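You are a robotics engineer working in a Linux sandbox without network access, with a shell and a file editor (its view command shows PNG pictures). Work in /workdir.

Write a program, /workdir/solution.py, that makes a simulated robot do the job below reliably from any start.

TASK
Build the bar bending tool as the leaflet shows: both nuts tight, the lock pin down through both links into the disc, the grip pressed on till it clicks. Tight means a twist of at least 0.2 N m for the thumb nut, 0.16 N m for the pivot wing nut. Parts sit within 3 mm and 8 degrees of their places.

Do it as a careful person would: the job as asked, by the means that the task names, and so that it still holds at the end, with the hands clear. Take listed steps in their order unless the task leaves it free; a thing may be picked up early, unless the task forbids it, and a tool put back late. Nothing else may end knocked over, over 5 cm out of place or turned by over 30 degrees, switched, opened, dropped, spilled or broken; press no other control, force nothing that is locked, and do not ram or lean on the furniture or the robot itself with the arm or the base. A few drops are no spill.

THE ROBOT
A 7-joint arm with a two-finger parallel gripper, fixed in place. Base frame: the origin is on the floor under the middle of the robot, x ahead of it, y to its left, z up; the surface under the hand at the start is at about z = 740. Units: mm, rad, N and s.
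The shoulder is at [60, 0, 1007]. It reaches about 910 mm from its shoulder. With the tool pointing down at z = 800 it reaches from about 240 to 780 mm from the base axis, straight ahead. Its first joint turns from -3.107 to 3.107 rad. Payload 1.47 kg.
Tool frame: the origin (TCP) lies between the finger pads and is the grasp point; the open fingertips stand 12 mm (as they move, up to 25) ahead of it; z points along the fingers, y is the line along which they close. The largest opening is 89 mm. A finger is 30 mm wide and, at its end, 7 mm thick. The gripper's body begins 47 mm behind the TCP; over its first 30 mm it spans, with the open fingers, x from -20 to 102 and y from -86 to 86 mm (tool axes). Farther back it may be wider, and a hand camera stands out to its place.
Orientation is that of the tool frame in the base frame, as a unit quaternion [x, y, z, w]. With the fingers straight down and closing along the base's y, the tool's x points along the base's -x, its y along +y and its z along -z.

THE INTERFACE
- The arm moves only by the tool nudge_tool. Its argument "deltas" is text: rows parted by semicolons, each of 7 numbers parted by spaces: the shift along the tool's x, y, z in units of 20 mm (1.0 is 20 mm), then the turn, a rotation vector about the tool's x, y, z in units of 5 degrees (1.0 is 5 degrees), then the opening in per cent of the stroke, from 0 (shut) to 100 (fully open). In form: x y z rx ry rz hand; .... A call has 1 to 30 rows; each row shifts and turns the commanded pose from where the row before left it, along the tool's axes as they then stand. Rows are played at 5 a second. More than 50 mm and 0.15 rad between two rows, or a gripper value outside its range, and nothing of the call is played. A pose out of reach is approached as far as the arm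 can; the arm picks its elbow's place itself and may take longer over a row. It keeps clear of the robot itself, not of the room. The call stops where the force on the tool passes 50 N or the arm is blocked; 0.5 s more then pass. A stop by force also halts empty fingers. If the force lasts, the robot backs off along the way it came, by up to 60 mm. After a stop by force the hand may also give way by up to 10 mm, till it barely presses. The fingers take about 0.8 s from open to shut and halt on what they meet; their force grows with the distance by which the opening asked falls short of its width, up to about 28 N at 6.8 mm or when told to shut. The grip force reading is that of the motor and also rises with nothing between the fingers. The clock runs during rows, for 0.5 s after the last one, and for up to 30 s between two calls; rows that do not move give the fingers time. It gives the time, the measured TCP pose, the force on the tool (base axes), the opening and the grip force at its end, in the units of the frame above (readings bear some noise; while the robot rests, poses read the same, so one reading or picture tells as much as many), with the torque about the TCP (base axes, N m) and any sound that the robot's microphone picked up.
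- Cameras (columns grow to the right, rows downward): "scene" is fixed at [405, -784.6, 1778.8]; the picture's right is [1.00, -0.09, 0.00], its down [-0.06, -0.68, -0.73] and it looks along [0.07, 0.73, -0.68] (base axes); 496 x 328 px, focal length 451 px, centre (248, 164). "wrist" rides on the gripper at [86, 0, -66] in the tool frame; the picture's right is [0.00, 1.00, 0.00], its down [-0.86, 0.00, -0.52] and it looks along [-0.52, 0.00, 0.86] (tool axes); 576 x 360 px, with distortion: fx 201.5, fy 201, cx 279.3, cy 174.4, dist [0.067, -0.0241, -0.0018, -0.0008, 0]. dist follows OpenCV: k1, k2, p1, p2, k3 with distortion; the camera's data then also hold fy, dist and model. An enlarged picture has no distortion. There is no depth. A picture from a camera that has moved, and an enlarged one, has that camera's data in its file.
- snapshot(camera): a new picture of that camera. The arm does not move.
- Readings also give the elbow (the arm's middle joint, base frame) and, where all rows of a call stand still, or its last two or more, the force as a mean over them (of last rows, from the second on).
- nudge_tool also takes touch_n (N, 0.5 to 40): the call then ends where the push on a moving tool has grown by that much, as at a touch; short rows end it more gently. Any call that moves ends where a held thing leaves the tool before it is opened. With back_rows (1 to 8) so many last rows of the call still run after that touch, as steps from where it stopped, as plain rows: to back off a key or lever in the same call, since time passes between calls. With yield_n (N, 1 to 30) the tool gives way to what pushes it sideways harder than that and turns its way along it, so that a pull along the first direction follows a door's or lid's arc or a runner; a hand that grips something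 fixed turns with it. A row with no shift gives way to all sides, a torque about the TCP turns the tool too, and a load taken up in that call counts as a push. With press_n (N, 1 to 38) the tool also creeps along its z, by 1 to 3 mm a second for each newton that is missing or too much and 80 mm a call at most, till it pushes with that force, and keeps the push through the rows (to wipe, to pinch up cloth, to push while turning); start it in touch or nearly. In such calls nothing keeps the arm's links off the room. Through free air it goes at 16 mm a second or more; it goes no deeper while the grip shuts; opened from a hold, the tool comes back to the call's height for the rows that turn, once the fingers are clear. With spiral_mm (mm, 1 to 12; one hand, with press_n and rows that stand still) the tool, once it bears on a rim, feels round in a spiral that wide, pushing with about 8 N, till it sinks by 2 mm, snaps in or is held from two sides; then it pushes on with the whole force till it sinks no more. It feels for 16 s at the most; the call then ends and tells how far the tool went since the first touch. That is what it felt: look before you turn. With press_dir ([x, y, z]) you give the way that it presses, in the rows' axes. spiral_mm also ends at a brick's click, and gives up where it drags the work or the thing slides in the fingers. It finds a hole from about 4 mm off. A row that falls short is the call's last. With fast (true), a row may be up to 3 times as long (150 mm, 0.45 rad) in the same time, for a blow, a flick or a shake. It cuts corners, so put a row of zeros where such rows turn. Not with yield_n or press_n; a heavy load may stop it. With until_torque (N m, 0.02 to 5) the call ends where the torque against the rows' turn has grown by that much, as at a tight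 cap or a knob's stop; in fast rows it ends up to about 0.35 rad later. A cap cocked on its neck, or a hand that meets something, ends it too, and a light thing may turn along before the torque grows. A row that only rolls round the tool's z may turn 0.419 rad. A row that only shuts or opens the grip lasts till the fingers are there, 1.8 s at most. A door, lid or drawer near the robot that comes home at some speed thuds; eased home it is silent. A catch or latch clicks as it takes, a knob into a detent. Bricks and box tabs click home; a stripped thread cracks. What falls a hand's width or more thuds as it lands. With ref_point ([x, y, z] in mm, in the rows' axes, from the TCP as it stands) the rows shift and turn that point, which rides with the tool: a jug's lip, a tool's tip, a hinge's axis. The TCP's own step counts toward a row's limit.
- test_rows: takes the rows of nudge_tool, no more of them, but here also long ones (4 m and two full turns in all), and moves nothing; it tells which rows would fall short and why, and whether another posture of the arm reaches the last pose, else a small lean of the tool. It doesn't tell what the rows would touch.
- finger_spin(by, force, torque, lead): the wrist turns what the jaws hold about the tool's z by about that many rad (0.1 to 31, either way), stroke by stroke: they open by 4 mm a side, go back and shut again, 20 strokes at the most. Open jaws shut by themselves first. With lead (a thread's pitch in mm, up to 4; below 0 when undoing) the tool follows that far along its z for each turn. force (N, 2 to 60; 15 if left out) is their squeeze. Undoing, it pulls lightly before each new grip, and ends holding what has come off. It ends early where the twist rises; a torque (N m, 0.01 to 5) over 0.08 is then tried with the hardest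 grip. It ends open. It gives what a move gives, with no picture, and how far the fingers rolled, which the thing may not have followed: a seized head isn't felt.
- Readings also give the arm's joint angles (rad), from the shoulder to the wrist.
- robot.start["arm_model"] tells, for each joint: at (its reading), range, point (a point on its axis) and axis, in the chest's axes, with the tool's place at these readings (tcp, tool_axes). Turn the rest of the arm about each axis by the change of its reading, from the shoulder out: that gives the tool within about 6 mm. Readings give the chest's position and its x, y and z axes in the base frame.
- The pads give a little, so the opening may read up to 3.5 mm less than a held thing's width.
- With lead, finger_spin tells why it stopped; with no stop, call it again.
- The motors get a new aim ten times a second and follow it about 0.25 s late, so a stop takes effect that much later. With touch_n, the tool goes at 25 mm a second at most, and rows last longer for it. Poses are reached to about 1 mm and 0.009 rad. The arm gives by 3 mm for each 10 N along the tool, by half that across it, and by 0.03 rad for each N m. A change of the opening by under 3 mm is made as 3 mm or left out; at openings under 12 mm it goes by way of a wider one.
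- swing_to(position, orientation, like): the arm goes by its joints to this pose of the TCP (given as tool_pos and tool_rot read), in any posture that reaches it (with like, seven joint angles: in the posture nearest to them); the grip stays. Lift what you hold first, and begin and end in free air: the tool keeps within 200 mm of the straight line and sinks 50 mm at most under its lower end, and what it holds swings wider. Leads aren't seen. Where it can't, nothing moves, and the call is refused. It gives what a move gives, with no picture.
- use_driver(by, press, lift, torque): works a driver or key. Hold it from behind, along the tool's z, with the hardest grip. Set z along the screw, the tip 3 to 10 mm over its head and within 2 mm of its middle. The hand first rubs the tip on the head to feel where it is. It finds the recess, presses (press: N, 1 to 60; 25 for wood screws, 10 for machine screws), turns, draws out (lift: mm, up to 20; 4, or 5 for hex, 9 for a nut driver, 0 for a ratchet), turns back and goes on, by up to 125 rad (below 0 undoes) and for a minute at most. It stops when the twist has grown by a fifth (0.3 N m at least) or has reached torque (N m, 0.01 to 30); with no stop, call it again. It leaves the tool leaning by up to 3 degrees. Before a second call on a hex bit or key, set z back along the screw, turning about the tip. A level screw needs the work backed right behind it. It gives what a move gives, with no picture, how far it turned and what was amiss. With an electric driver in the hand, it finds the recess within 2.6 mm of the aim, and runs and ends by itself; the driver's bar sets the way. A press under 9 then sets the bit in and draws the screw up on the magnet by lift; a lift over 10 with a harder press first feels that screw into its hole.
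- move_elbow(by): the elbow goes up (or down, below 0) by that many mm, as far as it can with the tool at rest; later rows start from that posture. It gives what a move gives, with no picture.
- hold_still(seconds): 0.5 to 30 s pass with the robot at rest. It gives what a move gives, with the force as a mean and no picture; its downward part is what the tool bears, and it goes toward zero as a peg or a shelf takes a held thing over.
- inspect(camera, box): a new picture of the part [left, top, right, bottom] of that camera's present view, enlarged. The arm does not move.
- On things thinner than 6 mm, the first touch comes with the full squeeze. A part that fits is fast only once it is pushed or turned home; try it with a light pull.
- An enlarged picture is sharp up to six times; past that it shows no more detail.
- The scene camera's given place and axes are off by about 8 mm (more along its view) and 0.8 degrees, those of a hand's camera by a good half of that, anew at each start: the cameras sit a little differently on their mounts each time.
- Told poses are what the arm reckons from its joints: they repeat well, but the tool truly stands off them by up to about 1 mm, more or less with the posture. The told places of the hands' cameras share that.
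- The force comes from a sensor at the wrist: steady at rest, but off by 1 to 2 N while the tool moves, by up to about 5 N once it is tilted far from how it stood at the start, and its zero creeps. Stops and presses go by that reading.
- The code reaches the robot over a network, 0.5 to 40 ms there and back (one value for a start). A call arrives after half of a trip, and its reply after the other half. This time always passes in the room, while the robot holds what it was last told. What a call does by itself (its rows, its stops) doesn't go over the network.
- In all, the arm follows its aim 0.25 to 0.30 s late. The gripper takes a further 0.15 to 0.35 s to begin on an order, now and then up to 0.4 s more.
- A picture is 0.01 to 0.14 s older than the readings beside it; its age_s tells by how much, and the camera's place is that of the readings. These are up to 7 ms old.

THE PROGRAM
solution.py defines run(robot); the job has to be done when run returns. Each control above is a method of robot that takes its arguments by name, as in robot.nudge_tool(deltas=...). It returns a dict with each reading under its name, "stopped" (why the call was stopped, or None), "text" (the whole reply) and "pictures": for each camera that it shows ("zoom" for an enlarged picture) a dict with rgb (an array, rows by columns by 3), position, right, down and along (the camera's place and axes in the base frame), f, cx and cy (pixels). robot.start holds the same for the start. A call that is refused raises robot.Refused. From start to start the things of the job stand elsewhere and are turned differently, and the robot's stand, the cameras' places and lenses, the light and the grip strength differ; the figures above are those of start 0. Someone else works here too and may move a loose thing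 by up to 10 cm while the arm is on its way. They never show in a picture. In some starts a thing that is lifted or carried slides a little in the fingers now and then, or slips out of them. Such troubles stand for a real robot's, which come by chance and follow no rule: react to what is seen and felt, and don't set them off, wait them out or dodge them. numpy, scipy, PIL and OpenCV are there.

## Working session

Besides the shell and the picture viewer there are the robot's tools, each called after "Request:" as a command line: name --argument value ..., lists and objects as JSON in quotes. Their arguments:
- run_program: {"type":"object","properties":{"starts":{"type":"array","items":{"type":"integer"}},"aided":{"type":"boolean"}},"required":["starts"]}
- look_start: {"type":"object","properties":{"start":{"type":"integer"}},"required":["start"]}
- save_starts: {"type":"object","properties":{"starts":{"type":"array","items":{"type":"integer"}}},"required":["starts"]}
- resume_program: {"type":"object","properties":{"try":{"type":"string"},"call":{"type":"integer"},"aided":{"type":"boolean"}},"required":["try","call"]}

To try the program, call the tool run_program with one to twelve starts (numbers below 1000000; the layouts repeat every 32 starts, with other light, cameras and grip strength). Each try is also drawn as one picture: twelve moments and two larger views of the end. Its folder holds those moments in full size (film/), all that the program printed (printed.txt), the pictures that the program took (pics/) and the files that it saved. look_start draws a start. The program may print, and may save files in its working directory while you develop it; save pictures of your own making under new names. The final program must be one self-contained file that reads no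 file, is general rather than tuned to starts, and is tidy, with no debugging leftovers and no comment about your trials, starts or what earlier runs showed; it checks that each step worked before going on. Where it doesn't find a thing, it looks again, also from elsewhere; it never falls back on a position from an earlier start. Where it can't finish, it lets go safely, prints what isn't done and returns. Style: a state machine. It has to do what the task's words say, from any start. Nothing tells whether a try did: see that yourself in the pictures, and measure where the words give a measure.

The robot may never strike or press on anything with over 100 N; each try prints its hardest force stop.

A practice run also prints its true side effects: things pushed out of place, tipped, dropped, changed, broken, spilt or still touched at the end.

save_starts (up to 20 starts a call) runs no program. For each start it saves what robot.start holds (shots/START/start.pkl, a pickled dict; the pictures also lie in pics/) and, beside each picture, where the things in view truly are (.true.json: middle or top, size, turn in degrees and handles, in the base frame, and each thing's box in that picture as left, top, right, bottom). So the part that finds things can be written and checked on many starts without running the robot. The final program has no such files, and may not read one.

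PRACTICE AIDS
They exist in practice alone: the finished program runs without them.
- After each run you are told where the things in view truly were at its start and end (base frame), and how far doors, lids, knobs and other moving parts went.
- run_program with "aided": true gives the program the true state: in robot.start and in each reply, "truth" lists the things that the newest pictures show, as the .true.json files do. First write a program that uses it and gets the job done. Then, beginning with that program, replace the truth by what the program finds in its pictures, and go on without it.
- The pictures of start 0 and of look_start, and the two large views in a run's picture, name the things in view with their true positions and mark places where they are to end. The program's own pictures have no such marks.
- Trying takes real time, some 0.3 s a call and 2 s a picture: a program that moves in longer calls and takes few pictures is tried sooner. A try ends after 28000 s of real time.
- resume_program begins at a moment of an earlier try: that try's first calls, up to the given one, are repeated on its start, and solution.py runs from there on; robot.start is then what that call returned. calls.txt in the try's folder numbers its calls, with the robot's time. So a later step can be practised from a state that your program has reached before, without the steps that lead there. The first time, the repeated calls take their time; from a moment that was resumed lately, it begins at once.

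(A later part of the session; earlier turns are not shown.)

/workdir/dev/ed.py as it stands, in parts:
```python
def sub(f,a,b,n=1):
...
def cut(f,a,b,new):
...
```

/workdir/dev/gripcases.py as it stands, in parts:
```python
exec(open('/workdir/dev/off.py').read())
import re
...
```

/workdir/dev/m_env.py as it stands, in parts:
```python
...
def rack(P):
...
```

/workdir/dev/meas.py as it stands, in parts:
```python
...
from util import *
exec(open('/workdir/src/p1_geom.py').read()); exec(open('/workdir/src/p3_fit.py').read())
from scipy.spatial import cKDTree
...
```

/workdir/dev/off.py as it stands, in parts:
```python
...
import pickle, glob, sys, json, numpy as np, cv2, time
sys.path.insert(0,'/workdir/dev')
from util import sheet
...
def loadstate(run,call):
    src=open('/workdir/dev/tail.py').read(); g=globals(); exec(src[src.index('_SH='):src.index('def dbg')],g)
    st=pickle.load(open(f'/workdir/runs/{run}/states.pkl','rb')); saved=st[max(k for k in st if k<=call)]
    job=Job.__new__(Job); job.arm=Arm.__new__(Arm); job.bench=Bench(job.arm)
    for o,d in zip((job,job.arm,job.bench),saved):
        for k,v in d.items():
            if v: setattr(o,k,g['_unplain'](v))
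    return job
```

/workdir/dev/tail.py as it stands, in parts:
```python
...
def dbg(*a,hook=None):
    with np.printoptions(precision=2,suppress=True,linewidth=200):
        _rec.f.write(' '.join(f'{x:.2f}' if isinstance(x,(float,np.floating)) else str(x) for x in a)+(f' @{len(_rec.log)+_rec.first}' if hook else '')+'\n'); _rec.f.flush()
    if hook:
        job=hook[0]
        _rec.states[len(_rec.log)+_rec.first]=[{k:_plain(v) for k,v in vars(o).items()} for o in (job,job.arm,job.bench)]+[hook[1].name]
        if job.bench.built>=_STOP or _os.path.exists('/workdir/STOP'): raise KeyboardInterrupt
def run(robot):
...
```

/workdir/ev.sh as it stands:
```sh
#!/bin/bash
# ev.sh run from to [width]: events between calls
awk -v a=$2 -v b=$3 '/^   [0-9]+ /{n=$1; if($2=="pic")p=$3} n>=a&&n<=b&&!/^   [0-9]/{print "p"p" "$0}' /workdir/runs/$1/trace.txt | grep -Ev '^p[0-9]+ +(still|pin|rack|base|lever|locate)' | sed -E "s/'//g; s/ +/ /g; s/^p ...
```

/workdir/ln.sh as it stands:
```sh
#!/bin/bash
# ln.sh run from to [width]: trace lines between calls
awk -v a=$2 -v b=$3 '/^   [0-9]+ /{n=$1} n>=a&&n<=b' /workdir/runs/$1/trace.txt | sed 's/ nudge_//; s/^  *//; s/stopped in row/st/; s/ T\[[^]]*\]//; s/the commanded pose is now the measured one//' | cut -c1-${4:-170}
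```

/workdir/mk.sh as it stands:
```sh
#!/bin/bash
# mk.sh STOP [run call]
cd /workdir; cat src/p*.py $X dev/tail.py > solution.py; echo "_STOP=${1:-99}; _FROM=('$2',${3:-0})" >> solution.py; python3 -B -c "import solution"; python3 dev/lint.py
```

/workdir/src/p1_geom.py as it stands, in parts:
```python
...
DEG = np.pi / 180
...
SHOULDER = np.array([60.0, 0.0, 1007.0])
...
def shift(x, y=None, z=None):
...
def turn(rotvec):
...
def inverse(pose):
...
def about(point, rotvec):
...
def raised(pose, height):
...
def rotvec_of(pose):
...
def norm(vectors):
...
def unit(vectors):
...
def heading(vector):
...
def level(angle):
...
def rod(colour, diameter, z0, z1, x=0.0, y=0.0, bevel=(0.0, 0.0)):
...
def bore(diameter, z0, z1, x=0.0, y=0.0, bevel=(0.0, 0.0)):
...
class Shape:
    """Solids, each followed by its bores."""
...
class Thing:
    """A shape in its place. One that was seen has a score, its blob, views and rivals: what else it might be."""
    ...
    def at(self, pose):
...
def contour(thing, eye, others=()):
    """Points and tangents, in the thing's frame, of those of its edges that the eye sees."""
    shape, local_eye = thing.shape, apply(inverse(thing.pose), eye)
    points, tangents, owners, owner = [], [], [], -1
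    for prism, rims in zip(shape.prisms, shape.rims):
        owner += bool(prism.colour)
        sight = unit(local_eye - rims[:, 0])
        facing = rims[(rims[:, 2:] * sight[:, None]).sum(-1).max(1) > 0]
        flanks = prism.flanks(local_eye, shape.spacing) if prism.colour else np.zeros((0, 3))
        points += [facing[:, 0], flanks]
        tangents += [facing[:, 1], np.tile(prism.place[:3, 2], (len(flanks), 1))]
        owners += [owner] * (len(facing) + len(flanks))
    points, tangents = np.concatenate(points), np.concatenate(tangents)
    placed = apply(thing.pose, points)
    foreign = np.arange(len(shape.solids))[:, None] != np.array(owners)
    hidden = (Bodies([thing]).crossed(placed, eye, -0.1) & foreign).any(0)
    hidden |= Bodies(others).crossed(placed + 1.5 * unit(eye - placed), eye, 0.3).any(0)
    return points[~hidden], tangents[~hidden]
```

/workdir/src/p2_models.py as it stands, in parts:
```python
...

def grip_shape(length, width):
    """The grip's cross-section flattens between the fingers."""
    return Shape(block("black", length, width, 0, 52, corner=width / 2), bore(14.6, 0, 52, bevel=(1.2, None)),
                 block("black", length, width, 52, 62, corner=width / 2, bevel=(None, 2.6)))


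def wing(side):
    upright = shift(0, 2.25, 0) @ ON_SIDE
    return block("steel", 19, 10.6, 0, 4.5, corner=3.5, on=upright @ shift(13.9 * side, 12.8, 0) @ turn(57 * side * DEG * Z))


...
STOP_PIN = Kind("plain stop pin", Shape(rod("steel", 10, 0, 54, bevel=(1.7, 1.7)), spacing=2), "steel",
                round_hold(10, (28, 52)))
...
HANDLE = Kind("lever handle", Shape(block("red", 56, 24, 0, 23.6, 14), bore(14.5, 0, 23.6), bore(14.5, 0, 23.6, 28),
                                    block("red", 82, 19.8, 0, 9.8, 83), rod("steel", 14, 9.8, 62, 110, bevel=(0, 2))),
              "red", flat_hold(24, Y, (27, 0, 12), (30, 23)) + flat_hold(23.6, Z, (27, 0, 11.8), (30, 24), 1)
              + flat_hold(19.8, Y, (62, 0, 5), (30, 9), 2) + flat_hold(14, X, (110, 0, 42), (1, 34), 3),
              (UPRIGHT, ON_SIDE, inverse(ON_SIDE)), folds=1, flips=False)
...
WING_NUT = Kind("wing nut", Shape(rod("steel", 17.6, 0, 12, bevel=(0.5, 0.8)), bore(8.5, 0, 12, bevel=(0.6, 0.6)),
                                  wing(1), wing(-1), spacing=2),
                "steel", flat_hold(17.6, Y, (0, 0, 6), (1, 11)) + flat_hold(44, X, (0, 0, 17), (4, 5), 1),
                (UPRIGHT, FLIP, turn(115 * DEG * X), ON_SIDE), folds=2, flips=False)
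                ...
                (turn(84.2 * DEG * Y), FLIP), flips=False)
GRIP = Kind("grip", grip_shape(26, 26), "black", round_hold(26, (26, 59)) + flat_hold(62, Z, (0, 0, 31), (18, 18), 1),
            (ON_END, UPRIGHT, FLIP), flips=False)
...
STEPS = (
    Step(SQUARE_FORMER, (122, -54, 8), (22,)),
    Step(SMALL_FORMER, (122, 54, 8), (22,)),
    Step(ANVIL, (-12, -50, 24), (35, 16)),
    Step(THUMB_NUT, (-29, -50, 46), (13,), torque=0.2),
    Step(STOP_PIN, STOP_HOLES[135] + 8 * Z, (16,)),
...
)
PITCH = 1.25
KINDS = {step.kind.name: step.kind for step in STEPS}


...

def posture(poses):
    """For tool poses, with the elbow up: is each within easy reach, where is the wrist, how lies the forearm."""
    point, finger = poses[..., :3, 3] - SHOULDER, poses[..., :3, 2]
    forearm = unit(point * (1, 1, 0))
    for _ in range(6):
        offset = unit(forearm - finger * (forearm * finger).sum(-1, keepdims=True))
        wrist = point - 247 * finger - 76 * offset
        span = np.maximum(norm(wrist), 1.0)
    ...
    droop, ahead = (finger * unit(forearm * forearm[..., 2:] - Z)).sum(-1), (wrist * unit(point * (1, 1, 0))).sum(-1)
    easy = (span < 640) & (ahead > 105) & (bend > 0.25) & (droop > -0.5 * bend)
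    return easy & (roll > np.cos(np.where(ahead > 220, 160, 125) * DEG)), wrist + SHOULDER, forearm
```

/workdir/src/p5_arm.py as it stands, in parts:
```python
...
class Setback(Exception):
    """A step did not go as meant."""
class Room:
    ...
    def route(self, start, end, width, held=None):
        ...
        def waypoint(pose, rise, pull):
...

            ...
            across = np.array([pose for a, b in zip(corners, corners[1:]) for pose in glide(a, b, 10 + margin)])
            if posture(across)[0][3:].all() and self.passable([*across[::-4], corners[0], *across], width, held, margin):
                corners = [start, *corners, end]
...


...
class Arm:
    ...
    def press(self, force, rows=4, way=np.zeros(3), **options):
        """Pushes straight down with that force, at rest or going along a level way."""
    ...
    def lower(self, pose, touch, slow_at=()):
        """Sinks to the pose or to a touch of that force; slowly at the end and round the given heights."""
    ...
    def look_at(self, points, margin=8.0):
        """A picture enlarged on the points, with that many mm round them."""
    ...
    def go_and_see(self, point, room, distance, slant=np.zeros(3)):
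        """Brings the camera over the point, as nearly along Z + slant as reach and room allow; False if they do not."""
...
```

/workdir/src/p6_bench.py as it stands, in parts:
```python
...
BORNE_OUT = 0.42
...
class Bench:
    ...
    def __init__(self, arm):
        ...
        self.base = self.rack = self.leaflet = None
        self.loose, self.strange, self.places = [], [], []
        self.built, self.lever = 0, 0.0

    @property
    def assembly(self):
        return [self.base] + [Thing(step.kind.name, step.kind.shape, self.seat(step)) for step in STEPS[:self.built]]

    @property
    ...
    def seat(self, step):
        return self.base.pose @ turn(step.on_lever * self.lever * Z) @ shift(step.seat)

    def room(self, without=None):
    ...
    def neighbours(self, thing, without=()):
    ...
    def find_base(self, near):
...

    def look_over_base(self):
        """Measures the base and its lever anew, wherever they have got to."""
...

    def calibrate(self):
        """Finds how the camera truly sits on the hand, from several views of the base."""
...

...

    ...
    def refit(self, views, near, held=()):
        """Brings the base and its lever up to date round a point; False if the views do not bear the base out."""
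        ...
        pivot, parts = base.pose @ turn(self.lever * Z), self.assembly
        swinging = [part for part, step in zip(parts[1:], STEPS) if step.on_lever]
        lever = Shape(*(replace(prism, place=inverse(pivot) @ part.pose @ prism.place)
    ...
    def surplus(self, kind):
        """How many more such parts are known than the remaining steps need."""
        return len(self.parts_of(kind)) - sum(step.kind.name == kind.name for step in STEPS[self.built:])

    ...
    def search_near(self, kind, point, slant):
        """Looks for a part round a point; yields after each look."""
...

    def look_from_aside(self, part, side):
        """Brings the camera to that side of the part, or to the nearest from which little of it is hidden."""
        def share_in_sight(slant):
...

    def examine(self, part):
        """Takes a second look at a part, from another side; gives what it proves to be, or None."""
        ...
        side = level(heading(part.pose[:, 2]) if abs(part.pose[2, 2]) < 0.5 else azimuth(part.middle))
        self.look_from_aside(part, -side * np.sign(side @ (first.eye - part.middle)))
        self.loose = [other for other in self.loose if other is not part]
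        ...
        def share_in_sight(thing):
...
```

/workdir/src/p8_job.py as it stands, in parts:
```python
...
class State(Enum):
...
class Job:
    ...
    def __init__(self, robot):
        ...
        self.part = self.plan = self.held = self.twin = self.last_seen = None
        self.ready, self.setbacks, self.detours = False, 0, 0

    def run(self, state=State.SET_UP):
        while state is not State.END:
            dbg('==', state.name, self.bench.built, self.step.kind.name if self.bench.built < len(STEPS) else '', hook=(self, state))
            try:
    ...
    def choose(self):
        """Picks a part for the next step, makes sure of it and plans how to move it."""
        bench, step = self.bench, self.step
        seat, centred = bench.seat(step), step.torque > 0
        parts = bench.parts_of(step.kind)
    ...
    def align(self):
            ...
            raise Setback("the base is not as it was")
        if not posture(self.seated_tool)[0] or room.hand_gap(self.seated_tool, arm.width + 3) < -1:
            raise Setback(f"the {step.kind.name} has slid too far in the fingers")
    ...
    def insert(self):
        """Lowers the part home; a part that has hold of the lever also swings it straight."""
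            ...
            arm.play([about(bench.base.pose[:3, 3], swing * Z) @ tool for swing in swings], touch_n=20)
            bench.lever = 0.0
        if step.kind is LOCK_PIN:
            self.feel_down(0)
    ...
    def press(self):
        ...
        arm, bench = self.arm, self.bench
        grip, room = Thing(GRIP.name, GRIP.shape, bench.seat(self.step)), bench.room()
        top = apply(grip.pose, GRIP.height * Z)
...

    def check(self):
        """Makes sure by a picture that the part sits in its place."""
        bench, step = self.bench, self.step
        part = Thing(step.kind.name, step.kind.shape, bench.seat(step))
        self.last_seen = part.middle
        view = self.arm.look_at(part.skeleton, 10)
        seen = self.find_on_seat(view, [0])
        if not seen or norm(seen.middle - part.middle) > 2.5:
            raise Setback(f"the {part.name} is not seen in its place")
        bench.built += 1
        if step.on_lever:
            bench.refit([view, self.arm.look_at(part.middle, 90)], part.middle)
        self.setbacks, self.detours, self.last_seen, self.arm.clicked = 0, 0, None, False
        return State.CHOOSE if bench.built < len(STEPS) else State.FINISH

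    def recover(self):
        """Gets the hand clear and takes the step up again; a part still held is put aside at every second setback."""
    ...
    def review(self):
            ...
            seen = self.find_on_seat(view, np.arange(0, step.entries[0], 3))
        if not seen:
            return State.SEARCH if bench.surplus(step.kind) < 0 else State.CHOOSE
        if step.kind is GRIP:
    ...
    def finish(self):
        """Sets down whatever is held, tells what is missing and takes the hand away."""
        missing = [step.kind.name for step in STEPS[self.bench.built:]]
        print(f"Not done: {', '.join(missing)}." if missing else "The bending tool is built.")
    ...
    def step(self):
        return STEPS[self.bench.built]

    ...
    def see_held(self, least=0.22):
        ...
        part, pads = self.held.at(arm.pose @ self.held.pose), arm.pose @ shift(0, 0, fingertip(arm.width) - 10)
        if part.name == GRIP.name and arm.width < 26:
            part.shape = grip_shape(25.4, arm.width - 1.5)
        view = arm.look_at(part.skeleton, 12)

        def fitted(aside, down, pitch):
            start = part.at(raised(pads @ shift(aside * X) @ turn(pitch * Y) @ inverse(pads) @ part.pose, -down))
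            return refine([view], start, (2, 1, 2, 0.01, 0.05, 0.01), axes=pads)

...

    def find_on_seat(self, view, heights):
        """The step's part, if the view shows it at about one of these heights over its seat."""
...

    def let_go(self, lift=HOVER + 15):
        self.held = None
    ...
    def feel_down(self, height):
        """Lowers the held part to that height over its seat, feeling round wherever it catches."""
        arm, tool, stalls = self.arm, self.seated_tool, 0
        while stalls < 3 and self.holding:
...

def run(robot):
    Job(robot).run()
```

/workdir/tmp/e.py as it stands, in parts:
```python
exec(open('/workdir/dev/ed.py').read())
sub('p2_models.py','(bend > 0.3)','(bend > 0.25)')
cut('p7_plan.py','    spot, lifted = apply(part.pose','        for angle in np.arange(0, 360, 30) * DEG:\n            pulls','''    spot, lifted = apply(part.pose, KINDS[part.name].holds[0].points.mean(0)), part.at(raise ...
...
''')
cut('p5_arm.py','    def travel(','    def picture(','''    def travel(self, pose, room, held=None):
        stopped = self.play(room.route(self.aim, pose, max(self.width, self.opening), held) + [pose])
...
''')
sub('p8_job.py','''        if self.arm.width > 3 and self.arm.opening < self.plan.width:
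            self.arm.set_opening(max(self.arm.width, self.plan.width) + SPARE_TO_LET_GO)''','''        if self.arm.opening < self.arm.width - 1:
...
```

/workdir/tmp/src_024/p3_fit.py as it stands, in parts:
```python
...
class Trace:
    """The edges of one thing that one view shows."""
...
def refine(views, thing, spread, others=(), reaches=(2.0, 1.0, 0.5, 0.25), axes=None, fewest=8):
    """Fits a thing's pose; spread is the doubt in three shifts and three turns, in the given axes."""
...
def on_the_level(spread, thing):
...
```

View /workdir/tmp/a.png

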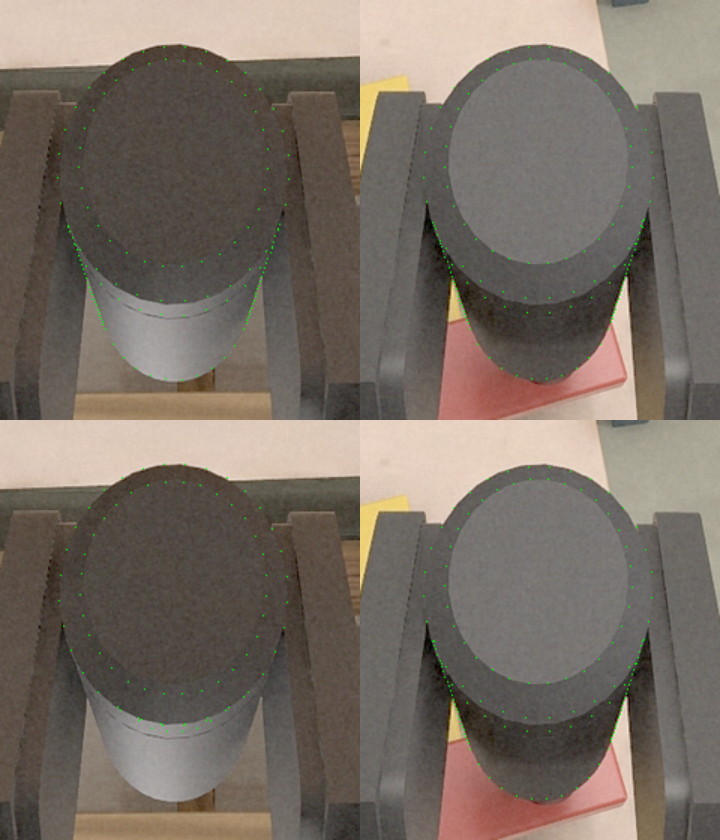

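```bash
cd /workdir && sed -i 's/\.max(1) > 0\]/.max(1) > 0.02]/' src/p1_geom.py && python3 - <<'EOF'
import sys; sys.path.insert(0,'/workdir/dev')
from ed import *
cut('p2_models.py','def grip_shape','def wing(','''def grip_shape(width):
    """The grip's cross-section flattens to the width between the fingers."""
    prisms = rod("black", 25.7, 0, 52, bevel=(0.6, 0)), bore(14.6, 0, 52, bevel=(1.2, None)), rod("black", 25.7, 52, 62, bevel=(None, 2.6))
    return Shape(*(replace(prism, place=np.diag([1, min(width / 26, 1), 1, 1]) @ prism.place) for prism in prisms))


''')
sub('p2_models.py','grip_shape(26, 26)','grip_shape(26)')
sub('p2_models.py','''def posture(poses):
    """For tool poses, with the elbow up: is each within easy reach, where is the wrist, how lies the forearm."""''','''def posture(poses, leeway=0.0):
    """For tool poses, with the elbow up: is each within easy reach, where is the wrist, how lies the forearm.

    A leeway of 1 lets them come nearer to the arm's limits."""''')
cut('p2_models.py','    easy = (span < 640)',None,'''    easy = (span < 640 + 4 * leeway) & (ahead > 108 - 8 * leeway) & (bend > 0.33 - 0.08 * leeway)
    easy &= (droop > -(0.3 + 0.3 * leeway) * bend) & (roll > np.cos((np.where(ahead > 230 - 15 * leeway, 155, 122) + 6 * leeway) * DEG))
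    return easy, wrist + SHOULDER, forearm


''')
sub('p5_arm.py','posture(across)[0][3:]','posture(across, 1)[0][3:]')
sub('p8_job.py','posture(self.seated_tool)[0]','posture(self.seated_tool, 1)[0]')
# bench
sub('p6_bench.py','''        self.loose, self.strange, self.places = [], [], []
        self.built, self.lever = 0, 0.0

    @property
    def assembly(self):
        return [self.base] + [Thing(step.kind.name, step.kind.shape, self.seat(step)) for step in STEPS[:self.built]]
''','''        self.done, self.loose, self.strange, self.places = [], [], [], []
        self.lever = self.handle_play = 0.0

    @property
    def to_do(self):
        return [step for step in STEPS if step not in self.done]

    @property
    def assembly(self):
        return [self.base, *map(self.seated, self.done)]
''')
sub('p6_bench.py','''        return self.base.pose @ turn(step.on_lever * self.lever * Z) @ shift(step.seat)
''','''        play = about(HANDLE_PIVOT, (step.kind in (HANDLE, GRIP)) * self.handle_play * Z)
        return self.base.pose @ turn(step.on_lever * self.lever * Z) @ play @ shift(step.seat)

    def seated(self, step):
        return Thing(step.kind.name, step.kind.shape, self.seat(step))
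''')
sub('p2_models.py','PITCH = 1.25\n','PITCH = 1.25\nHANDLE_PIVOT = (110, 0, 0)\n')
cut('p6_bench.py','    def look_over_base','    def calibrate','''    def look_over_work(self):
        """Measures the base and its lever anew, wherever they have got to; a part that has left its seat is to do again."""
        side = self.base.pose[:3, 1]
        self.arm.go_and_see(self.base.middle, self.room(), 260, 0.35 * side * np.sign(side @ (self.arm.pose[:3, 0])))
        view = self.arm.look_at(self.base.skeleton, 15)
        if not self.refit([view], self.base.middle):
            self.find_base(self.base.pose[:3, 3])
            view = self.arm.look_at(self.base.skeleton, 15)
            self.base = refine([view], self.base, on_the_level(5, self.base), self.assembly[1:], (4, 2, 1, 0.5))[0]
            self.refit([view], self.base.middle)
        for step in self.done[::-1]:
            part, others = self.seated(step), self.assembly_without(step)
            seen, support = refine([view], part, (0.7, 0.7, 0.5, 0, 0, 0.02), others, (1.5, 1, 0.6))
            dbg('  audit', STEPS.index(step), support, self.share_in_sight(part, view.eye, others), seen.middle - part.middle)
            if step.kind is HANDLE and support > BORNE_OUT:
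                self.handle_play += heading((inverse(part.pose) @ seen.pose)[:, 0])
            if support < BORNE_OUT and self.share_in_sight(part, view.eye, others) > 0.4 and not self.confirm(step):
                dbg('!! gone', step.kind.name)
                self.done.remove(step)

    def assembly_without(self, step):
        return [self.base, *(self.seated(other) for other in self.done if other is not step)]

    def find_on_seat(self, step, heights=(0,)):
        """The step's part, if a picture shows it at about one of these heights over its seat."""
        part, others = self.seated(step), self.assembly_without(step)
        view = self.arm.look_at(np.r_[part.skeleton, part.skeleton + max(heights) * Z], 10)
        spins = np.arange(0, 180, 15) * DEG if step.kind is WING_NUT else [0]
        starts = [part.at(raised(part.pose, height) @ turn(spin * Z)) for height, spin in product(heights, spins)]
        seen, support = max((refine([view], start, (1, 1, 3, 0, 0, 0.1), others, fewest=30) for start in starts), key=lambda fit: fit[1])
        dbg('check', support, seen.middle - part.middle, rotvec_of(inverse(part.pose) @ seen.pose)[2] / DEG)
        return seen if support > BORNE_OUT else None

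    def sees_seated(self, step):
        seen = self.find_on_seat(step)
        return bool(seen) and norm(seen.middle - self.seated(step).middle) < 2.5

    def confirm(self, step):
        """Does a close look, from one side or another, show the step's part in its seat?"""
        for angle in (1.5, -1.5, 0):
            self.look_from_aside(self.seated(step), self.base.pose[:3, :3] @ level(angle), self.assembly_without(step))
            if self.sees_seated(step):
                return True
        return False

''')
sub('p6_bench.py','zip(parts[1:], STEPS)','zip(parts[1:], self.done)')
sub('p6_bench.py','STEPS[self.built:]','self.to_do',0)
cut('p6_bench.py','    def look_from_aside','    def examine','''    def look_from_aside(self, part, side, others):
        """Brings the camera to that side of the part, or to the nearest from which the others hide little of it."""
        slants = [0.6 * level(heading(side) + angle) for angle in (0, 1, -1, 2, -2)]
        slants.sort(key=lambda slant: -min(share_unhidden(part, part.middle + 250 * unit(Z + slant), others), 0.8))
        any(self.arm.go_and_see(part.middle, self.room(), 250, slant) for slant in slants)

''')
sub('p6_bench.py','self.share_in_sight(','share_unhidden(',0)
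sub('p6_bench.py','(first.eye - part.middle)))','(first.eye - part.middle)), self.neighbours(part))')
open('/workdir/src/p1_geom.py','a').write('''def share_unhidden(thing, eye, others):
    return len(contour(thing, eye, others)[0]) / len(contour(thing, eye)[0])


''')
# job
sub('p8_job.py',"self.bench.built, self.step.kind.name if self.bench.built < len(STEPS) else ''","*([STEPS.index(self.step), self.step.kind.name] if self.bench.to_do else [20])")
cut('p8_job.py','    def check(self)','    def recover','''    def check(self):
        """Makes sure by pictures that the part sits in its place, and that the lever still has its other parts."""
        bench, step = self.bench, self.step
        self.last_seen = bench.seated(step).middle
        if not bench.sees_seated(step) and not bench.confirm(step):
            raise Setback(f"the {step.kind.name} is not seen in its place")
        bench.done.append(step)
        if len(bench.done) > self.most_done:
            self.most_done, self.setbacks, self.detours = len(bench.done), 0, 0
        if step.on_lever:
            bench.look_over_work()
        return State.CHOOSE

''')
cut('p8_job.py','        bench, step = self.bench, self.step\n        bench.look_over_base()','        if not seen:\n','''        bench = self.bench
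        bench.look_over_work()
        if not bench.to_do:
            return State.FINISH
        step, part, seen = self.step, bench.seated(self.step), None
        if self.last_seen is not None and norm((self.last_seen - part.middle)[:2]) < 60:
            bench.look_from_aside(part, level(2.4 * self.setbacks), bench.assembly)
            seen = bench.find_on_seat(step, np.arange(0, step.entries[0], 3))
''')
cut('p8_job.py','    def find_on_seat','    def let_go','')
sub('p8_job.py','STEPS[self.bench.built:]','self.bench.to_do')
sub('p8_job.py','STEPS[self.bench.built]','self.bench.to_do[0]')
sub('p8_job.py','self.ready, self.setbacks, self.detours = False, 0, 0','self.ready, self.most_done, self.setbacks, self.detours = False, 0, 0, 0')
sub('p8_job.py','''        bench, step = self.bench, self.step
        seat, centred''','''        if not self.bench.to_do:
            return State.FINISH
        bench, step = self.bench, self.step
        seat, centred''')
sub('p8_job.py','Thing(GRIP.name, GRIP.shape, bench.seat(self.step))','bench.seated(self.step)',0)
sub('p8_job.py','''        bench.lever = 0.0
        grip, room''','''        bench.lever = bench.handle_play = 0.0
        grip, room''')
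sub('p8_job.py','''        if part.name == GRIP.name and arm.width < 26:
            part.shape = grip_shape(25.4, arm.width - 1.5)
        view = arm.look_at(part.skeleton, 12)
''','''        if part.name == GRIP.name:
            part.shape = grip_shape(arm.width)
        view = arm.look_at(part.skeleton, 12)
        fewest = max(len(Trace(view, part, ()).points), 8)
''')
sub('p8_job.py','0.01, 0.05, 0.01), axes=pads)','0.01, 0.05, 0.01), axes=pads, fewest=fewest)')
cut('p8_job.py','        arm, tool, stalls = ','def run(robot)','''        arm, tool, stalls = self.arm, raised(self.seated_tool, height), 0
        entries = [tool[2, 3] - height + entry for entry in self.step.entries]
        while self.holding and stalls < 4:
            before = arm.pose[2, 3]
            stopped = arm.lower(tool, 8, entries)
            dbg('insert', bool(stopped), (arm.pose - tool)[:3, 3])
            if arm.pose[2, 3] > max(before - 1, tool[2, 3] + 2):
                stalls += 1
                arm.press(12, spiral_mm=2 + stalls)
                dbg('spiral', (arm.pose - tool)[:3, 3])
            if arm.pose[2, 3] <= tool[2, 3] + 2:
                return
        raise Setback(f"the {self.held.name} does not go home")


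''')
s=open('/workdir/dev/tail.py').read().replace('job.bench.built>=_STOP','len(job.bench.done)>=_STOP'); open('/workdir/dev/tail.py','w').write(s)
s=open('/workdir/dev/off.py').read().replace("    return job","    if hasattr(job.bench,'built'): job.bench.done=list(STEPS[:job.bench.built])\n    return job"); open('/workdir/dev/off.py','w').write(s)
EOF
grep -n "clicked\|last_seen" src/p8_job.py; tail -c 300 src/p1_geom.py; grep -h heard runs/02[156]*/trace.txt | grep -o "heard.*" | sort | uniq -c
```

```text
33:        self.part = self.plan = self.held = self.twin = self.last_seen = None
81:        self.last_seen = part.middle
101:        for _ in bench.search_near(kind, bench.rack.middle if self.last_seen is None else self.last_seen, slant):
121:        self.last_seen = self.part.middle + pull
151:        self.last_seen = self.held.at(goal).middle
227:            if not arm.clicked:
229:                dbg('press', force, arm.clicked, (arm.pose - tool)[:3, 3])
231:        if not arm.clicked:
255:        self.last_seen = bench.seated(step).middle
269:            self.last_seen, self.held = np.r_[arm.pose[:2, 3], TABLE_Z], None
289:        if self.last_seen is not None and norm((self.last_seen - part.middle)[:2]) < 60:
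295:            return State.STRAIGHTEN if self.arm.clicked else State.PRESS
rossed(placed, eye, -0.1) & foreign).any(0)
    hidden |= Bodies(others).crossed(placed + 1.5 * unit(eye - placed), eye, 0.3).any(0)
    return points[~hidden], tangents[~hidden]


def share_unhidden(thing, eye, others):
    return len(contour(thing, eye, others)[0]) / len(contour(thing, eye)[0])


     12 heard: snap
      1 heard: snap | stops so far: 1
      1 heard: thud | stopped in row 6: the held thing left the tool; the commanded pose is now the measured one
```

```bash
cd /workdir && python3 - <<'EOF'
import sys; sys.path.insert(0,'/workdir/dev')
from ed import *
sub('p8_job.py','''        bench.done.append(step)
''','''        bench.done.append(step)
        self.last_seen, self.arm.clicked = None, False
''')
sub('p8_job.py','''        for _ in bench.search_near(kind, bench.rack.middle if self.last_seen is None else self.last_seen, slant):''','''        home = bench.rack if kind is STOP_PIN else bench.seated(self.step)
        for _ in bench.search_near(kind, home.middle if self.last_seen is None else self.last_seen, slant):''')
EOF
./mk.sh; ./ev.sh 026_start4 205 222 | cut -c1-500; ./ev.sh 026_start14 196 222 | cut -c1-500; ./ln.sh 026_start11 127 133 130;  ./ln.sh 026_start17 409 414 130; for r in runs/026*; do grep -c move_e $r/trace.txt; done | tr '\n' ' '
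```

```text
CHECK@205;p77 check 0.93 [ 0.17 -0.05 -0.25] -0.00
CHOOSE@206;p78 seen [583 403 771] [plain stop pin/1/0 0.44];p78 second 0.09;p78 !! CHOOSE a second look does not show the plain stop pin
RECOVER@208;REVIEW@209
CHOOSE@211;p80 seen [584 366 771] [plain stop pin/1/0 0.39];p80 second 0.09;p80 !! CHOOSE a second look does not show the plain stop pin
RECOVER@213;REVIEW@214
CHOOSE@216;p82 seen [585 484 771] [plain stop pin/1/0 0.83];p82 second 0.83;p82 plan True 0.82 [ 6 0 50.11] [ 0 0 -1];TAKE@218;p83 hover 0.87 [-0.05 -0.06 0 ];
p74 seen [281 544 771] [plain stop pin/1/0 0.85];p74 second 0.85;p74 plan True 0.67 [ 0 0 50.11] [ 0 0 -1];TAKE@196;p75 hover 0.87 [ 0.03 -0.35 0 ];p75 !! TAKE the plain stop pin slipped out of the fingers
RECOVER@201;REVIEW@202;SEARCH@204;p78 seen [308 518 771] [plain stop pin/1/0 0.66];p79 seen [281 544 771] [plain stop pin/1/0 0.94]
CHOOSE@208;p80 seen [307 518 771] [plain stop pin/1/0 0.37];p80 second 0.07;p80 !! CHOOSE a second look does not show the plain stop pin
RECOVER@210;REVIEW@211
CHOOSE@213;p82 seen [281 544 771] [plain stop pin/1/0 0.85];p82 second 0.85;p82 plan True 0.67 [ 0 0 50.11] [ 0 0 -1];TAKE@216;p83 hover 0.89 [ 0.33 -0.38 0 ];p84 in hand 0.82 [ 0.31 -0.82 -0.11] [ 0.04 -0.17 0 ];ALIGN@222;
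127 t195.1 n21  p[427.7,507.7,812.9] F[-0.1,0.1,0.0] w36.0/0.1 j7 0.03 
128 pic 66
hover 0.73 [ 0.34 -0.18  0.  ]
129 t198.7 n15 {touch_n: 5} p[428.3,507.4,768.0] F[0.0,0.1,0.0] w36.0/0.2 j7 0.04 
130 t200.1 n1  p[428.3,507.4,768.0] F[0.1,0.1,0.0] w0.0/22.3 j7 0.04 
!! TAKE the fingers did not close on the thumb nut
== RECOVER 3 thumb nut @130
131 t202.4 n9  p[428.3,507.1,843.5] F[-0.1,0.0,-0.3] w0.0/22.3 j7 0.021 
== REVIEW 3 thumb nut @131
132 t206.9 n19  p[502.0,-11.6,957.5] F[0.2,0.0,-0.2] w0.0/22.8 j7 0.042 
133 pic 67
base 0.75 [0.1 0.3] -0.08
== SEARCH 3 thumb nut @133
409 t688.0 n20  p[57.1,568.1,810.9] F[0.3,0.2,-0.1] w38.0/0.1 j7 -0.223 
410 pic 149
hover 0.88 [-0.15  0.21  0.  ]
411 t691.6 n15 {touch_n: 5} p[56.4,567.6,765.5] F[0.6,0.4,-0.2] w38.0/0.1 j7 -0.26 
412 t693.0 n1  p[56.3,567.7,765.7] F[0.1,0.3,0.1] w0.0/22.4 j7 -0.257 
!! TAKE the fingers did not close on the thrust washer
== RECOVER 16 thrust washer @412
413 t695.3 n9  p[56.6,567.6,840.6] F[0.3,0.4,-0.2] w0.0/23.0 j7 -0.216 
== REVIEW 16 thrust washer @413
414 t699.3 n17  p[367.7,243.0,957.5] F[0.1,0.4,0.0] w0.0/23.3 j7 0.497 
8 9 9 9 4 7 10 6 
```

```bash
cd /workdir && ls && cat mk.sh && cat sm.sh && cat ev.sh && cat ln.sh && wc -l src/*.py && ls STOP 2>/dev/null; cat dev/tail.py
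```

```text
dev
ev.sh
ln.sh
mk.sh
pics
runs
shots
sm.sh
solution.py
src
start0
tmp
tr.sh
#!/bin/bash
# mk.sh STOP [run call]
cd /workdir; cat src/p*.py $X dev/tail.py > solution.py; echo "_STOP=${1:-99}; _FROM=('$2',${3:-0})" >> solution.py; python3 -B -c "import solution"; python3 dev/lint.py
#!/bin/bash
# sm.sh prefix : setbacks per run (repeats folded)
for d in /workdir/runs/$1*; do echo "-- $(basename $d): $(grep '^==' $d/trace.txt | tail -1) $(tail -1 $d/trace.txt)"; sed 's/the hand did not get to its place//; s/stopped in row [0-9]*: //' $d/trace.txt | awk '/^==/{s=$3" "$NF; c=$NF} /^!!|^Traceback|Error/{m=substr($0,4,90); if(m==l){printf " %s",c}else{if(l)print ""; printf "   %s %s",s,m}; l=m} END{if(l)print ""}' | head -${2:-14}; done
#!/bin/bash
# ev.sh run from to [width]: events between calls
awk -v a=$2 -v b=$3 '/^   [0-9]+ /{n=$1; if($2=="pic")p=$3} n>=a&&n<=b&&!/^   [0-9]/{print "p"p" "$0}' /workdir/runs/$1/trace.txt | grep -Ev '^p[0-9]+ +(still|pin|rack|base|lever|locate)' | sed -E "s/'//g; s/ +/ /g; s/^p[0-9]+ == ([A-Z_]+).* (@[0-9]+)/\1\2/; s/\. / /g; s/\.\]/]/" | cut -c1-${4:-100} | tr '\n' ';' | sed -E 's/;(CHOOSE|RECOVER)/\n\1/g'; echo
#!/bin/bash
# ln.sh run from to [width]: trace lines between calls
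awk -v a=$2 -v b=$3 '/^   [0-9]+ /{n=$1} n>=a&&n<=b' /workdir/runs/$1/trace.txt | sed 's/ nudge_//; s/^  *//; s/stopped in row/st/; s/ T\[[^]]*\]//; s/the commanded pose is now the measured one//' | cut -c1-${4:-170}
   270 src/p1_geom.py
   232 src/p2_models.py
   134 src/p3_fit.py
   282 src/p4_see.py
   201 src/p5_arm.py
   288 src/p6_bench.py
   156 src/p7_plan.py
   400 src/p8_job.py
  1963 total


# ---- development harness
import os as _os, pickle as _pk, time as _time, traceback as _tb
class _Rec:
    def __init__(s,robot):
        s.r=robot; s.start=robot.start; s.Refused=robot.Refused; s.log=[]; s.n=0; s.f=open('trace.txt','w'); s.t=0
    def __getattr__(s,name):
        def call(**k):
            try: r=getattr(s.r,name)(**k)
            except s.Refused as e:
                s.log.append((name,k,str(e))); s.f.write(f'   REFUSED {name} {e}\n'); raise
            c=dict(r); c['pictures']={}
            for cam,p in (r.get('pictures') or {}).items():
                s.n+=1; c['pictures'][cam]={**p,'rgb':f'{s.n:03d}_{cam}.png'}
            s.log.append((name,k,c))
            if 'tool_pos' in r:
                s.t=r['time_s']
                extra=[l for l in r['text'].split('\n') if l.split(':')[0] not in ('time_s','tool_pos','tool_rot','contact_force','ft_torque','width','finger_force','joint angles','elbow','chest position','chest axes') and not l.startswith('joints allow')]
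                o={a:(round(b,2) if isinstance(b,float) else b) for a,b in k.items() if a not in('deltas','press_dir')}
                s.f.write(f"   {len(s.log)+s.first} t{r['time_s']} {name[:6]} n{k.get('deltas','').count(';')+1} {o or ''} p{r['tool_pos']} F{r['contact_force']} T{r['ft_torque']} w{r['width']}/{r['finger_force']} j7 {r['joint angles'][6]} {' | '.join(l for l in extra if not l.startswith('mean force'))}\n".replace(": the force on the tool changed by as much as was asked"," TOUCH").replace("; the commanded pose now lies on the row's line, as far along as the tool got","").replace(', ',',').replace("'",''))
            else: s.f.write(f'   {len(s.log)+s.first} pic {s.n}\n')
            s.f.flush()
            return r
        return call
_run=run
_rec=None
_SH={**{k:v.shape for k,v in KINDS.items()},'base':BASE,'rack':RACK,'leaflet':LEAFLET,'wall':WALL,**{'K'+k:v for k,v in KINDS.items()},**{f'S{i}':s for i,s in enumerate(STEPS)}}
def _plain(o):
    for k,v in _SH.items():
        if o is v: return ('ref',k)
    if isinstance(o,Thing): return ('thing',o.name,_plain(o.shape),o.pose,o.score)
    if isinstance(o,Shape): return ('shape',o.prisms[0].half) if len(o.prisms)==1 else ('ref','grip')
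    if isinstance(o,Plan): return ('plan',{k:_plain(v) for k,v in vars(o).items()})
    if isinstance(o,list): return ('list',[_plain(x) for x in o])
    if isinstance(o,(int,float,np.ndarray,np.floating,str,dict,type(None))): return ('val',o)
    return None
def _unplain(p):
    if p[0]=='ref': return _SH[p[1]]
    if p[0]=='thing': return Thing(p[1],_unplain(p[2]),p[3],p[4])
    if p[0]=='shape': return Shape(block('black',2*p[1][0],2*p[1][1],0,30))
    if p[0]=='plan': return Plan(**{k:_unplain(v) for k,v in p[1].items()})
    if p[0]=='list': return [_unplain(x) for x in p[1] if x]
    return p[1]
def dbg(*a,hook=None):
    with np.printoptions(precision=2,suppress=True,linewidth=200):
        _rec.f.write(' '.join(f'{x:.2f}' if isinstance(x,(float,np.floating)) else str(x) for x in a)+(f' @{len(_rec.log)+_rec.first}' if hook else '')+'\n'); _rec.f.flush()
    if hook:
        job=hook[0]
        _rec.states[len(_rec.log)+_rec.first]=[{k:_plain(v) for k,v in vars(o).items()} for o in (job,job.arm,job.bench)]+[hook[1].name]
        if len(job.bench.done)>=_STOP or _os.path.exists('/workdir/STOP'): raise KeyboardInterrupt
def run(robot):
    global _rec
    _rec=_Rec(robot); _rec.states={}; _rec.first=0; t=_time.time(); c=_time.process_time()
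    try:
        if 'wrist' not in (robot.start.get('pictures') or {}):
            _rec.first=_FROM[1]
            saved=_pk.load(open(f'/workdir/runs/{_FROM[0]}/states.pkl','rb'))[_FROM[1]]
            _rec.start={**saved[1]['reply'][1],'pictures':{'wrist':saved[1]['lens'][1]}}
            job=Job(_rec)
            for o,d in zip((job,job.arm,job.bench),saved):
                for k,v in d.items():
                    if v: setattr(o,k,_unplain(v))
            job.run(State[saved[3]])
        else: _run(_rec)
    except KeyboardInterrupt: pass
    except Exception:
        dbg(_tb.format_exc()); print(_tb.format_exc()[-200:])
    finally:
        _pk.dump((_rec.start,_rec.log),open('log.pkl','wb')); _pk.dump(_rec.states,open('states.pkl','wb'))
        dbg('real',_time.time()-t,'cpu',_time.process_time()-c,'pics',_rec.n)
```

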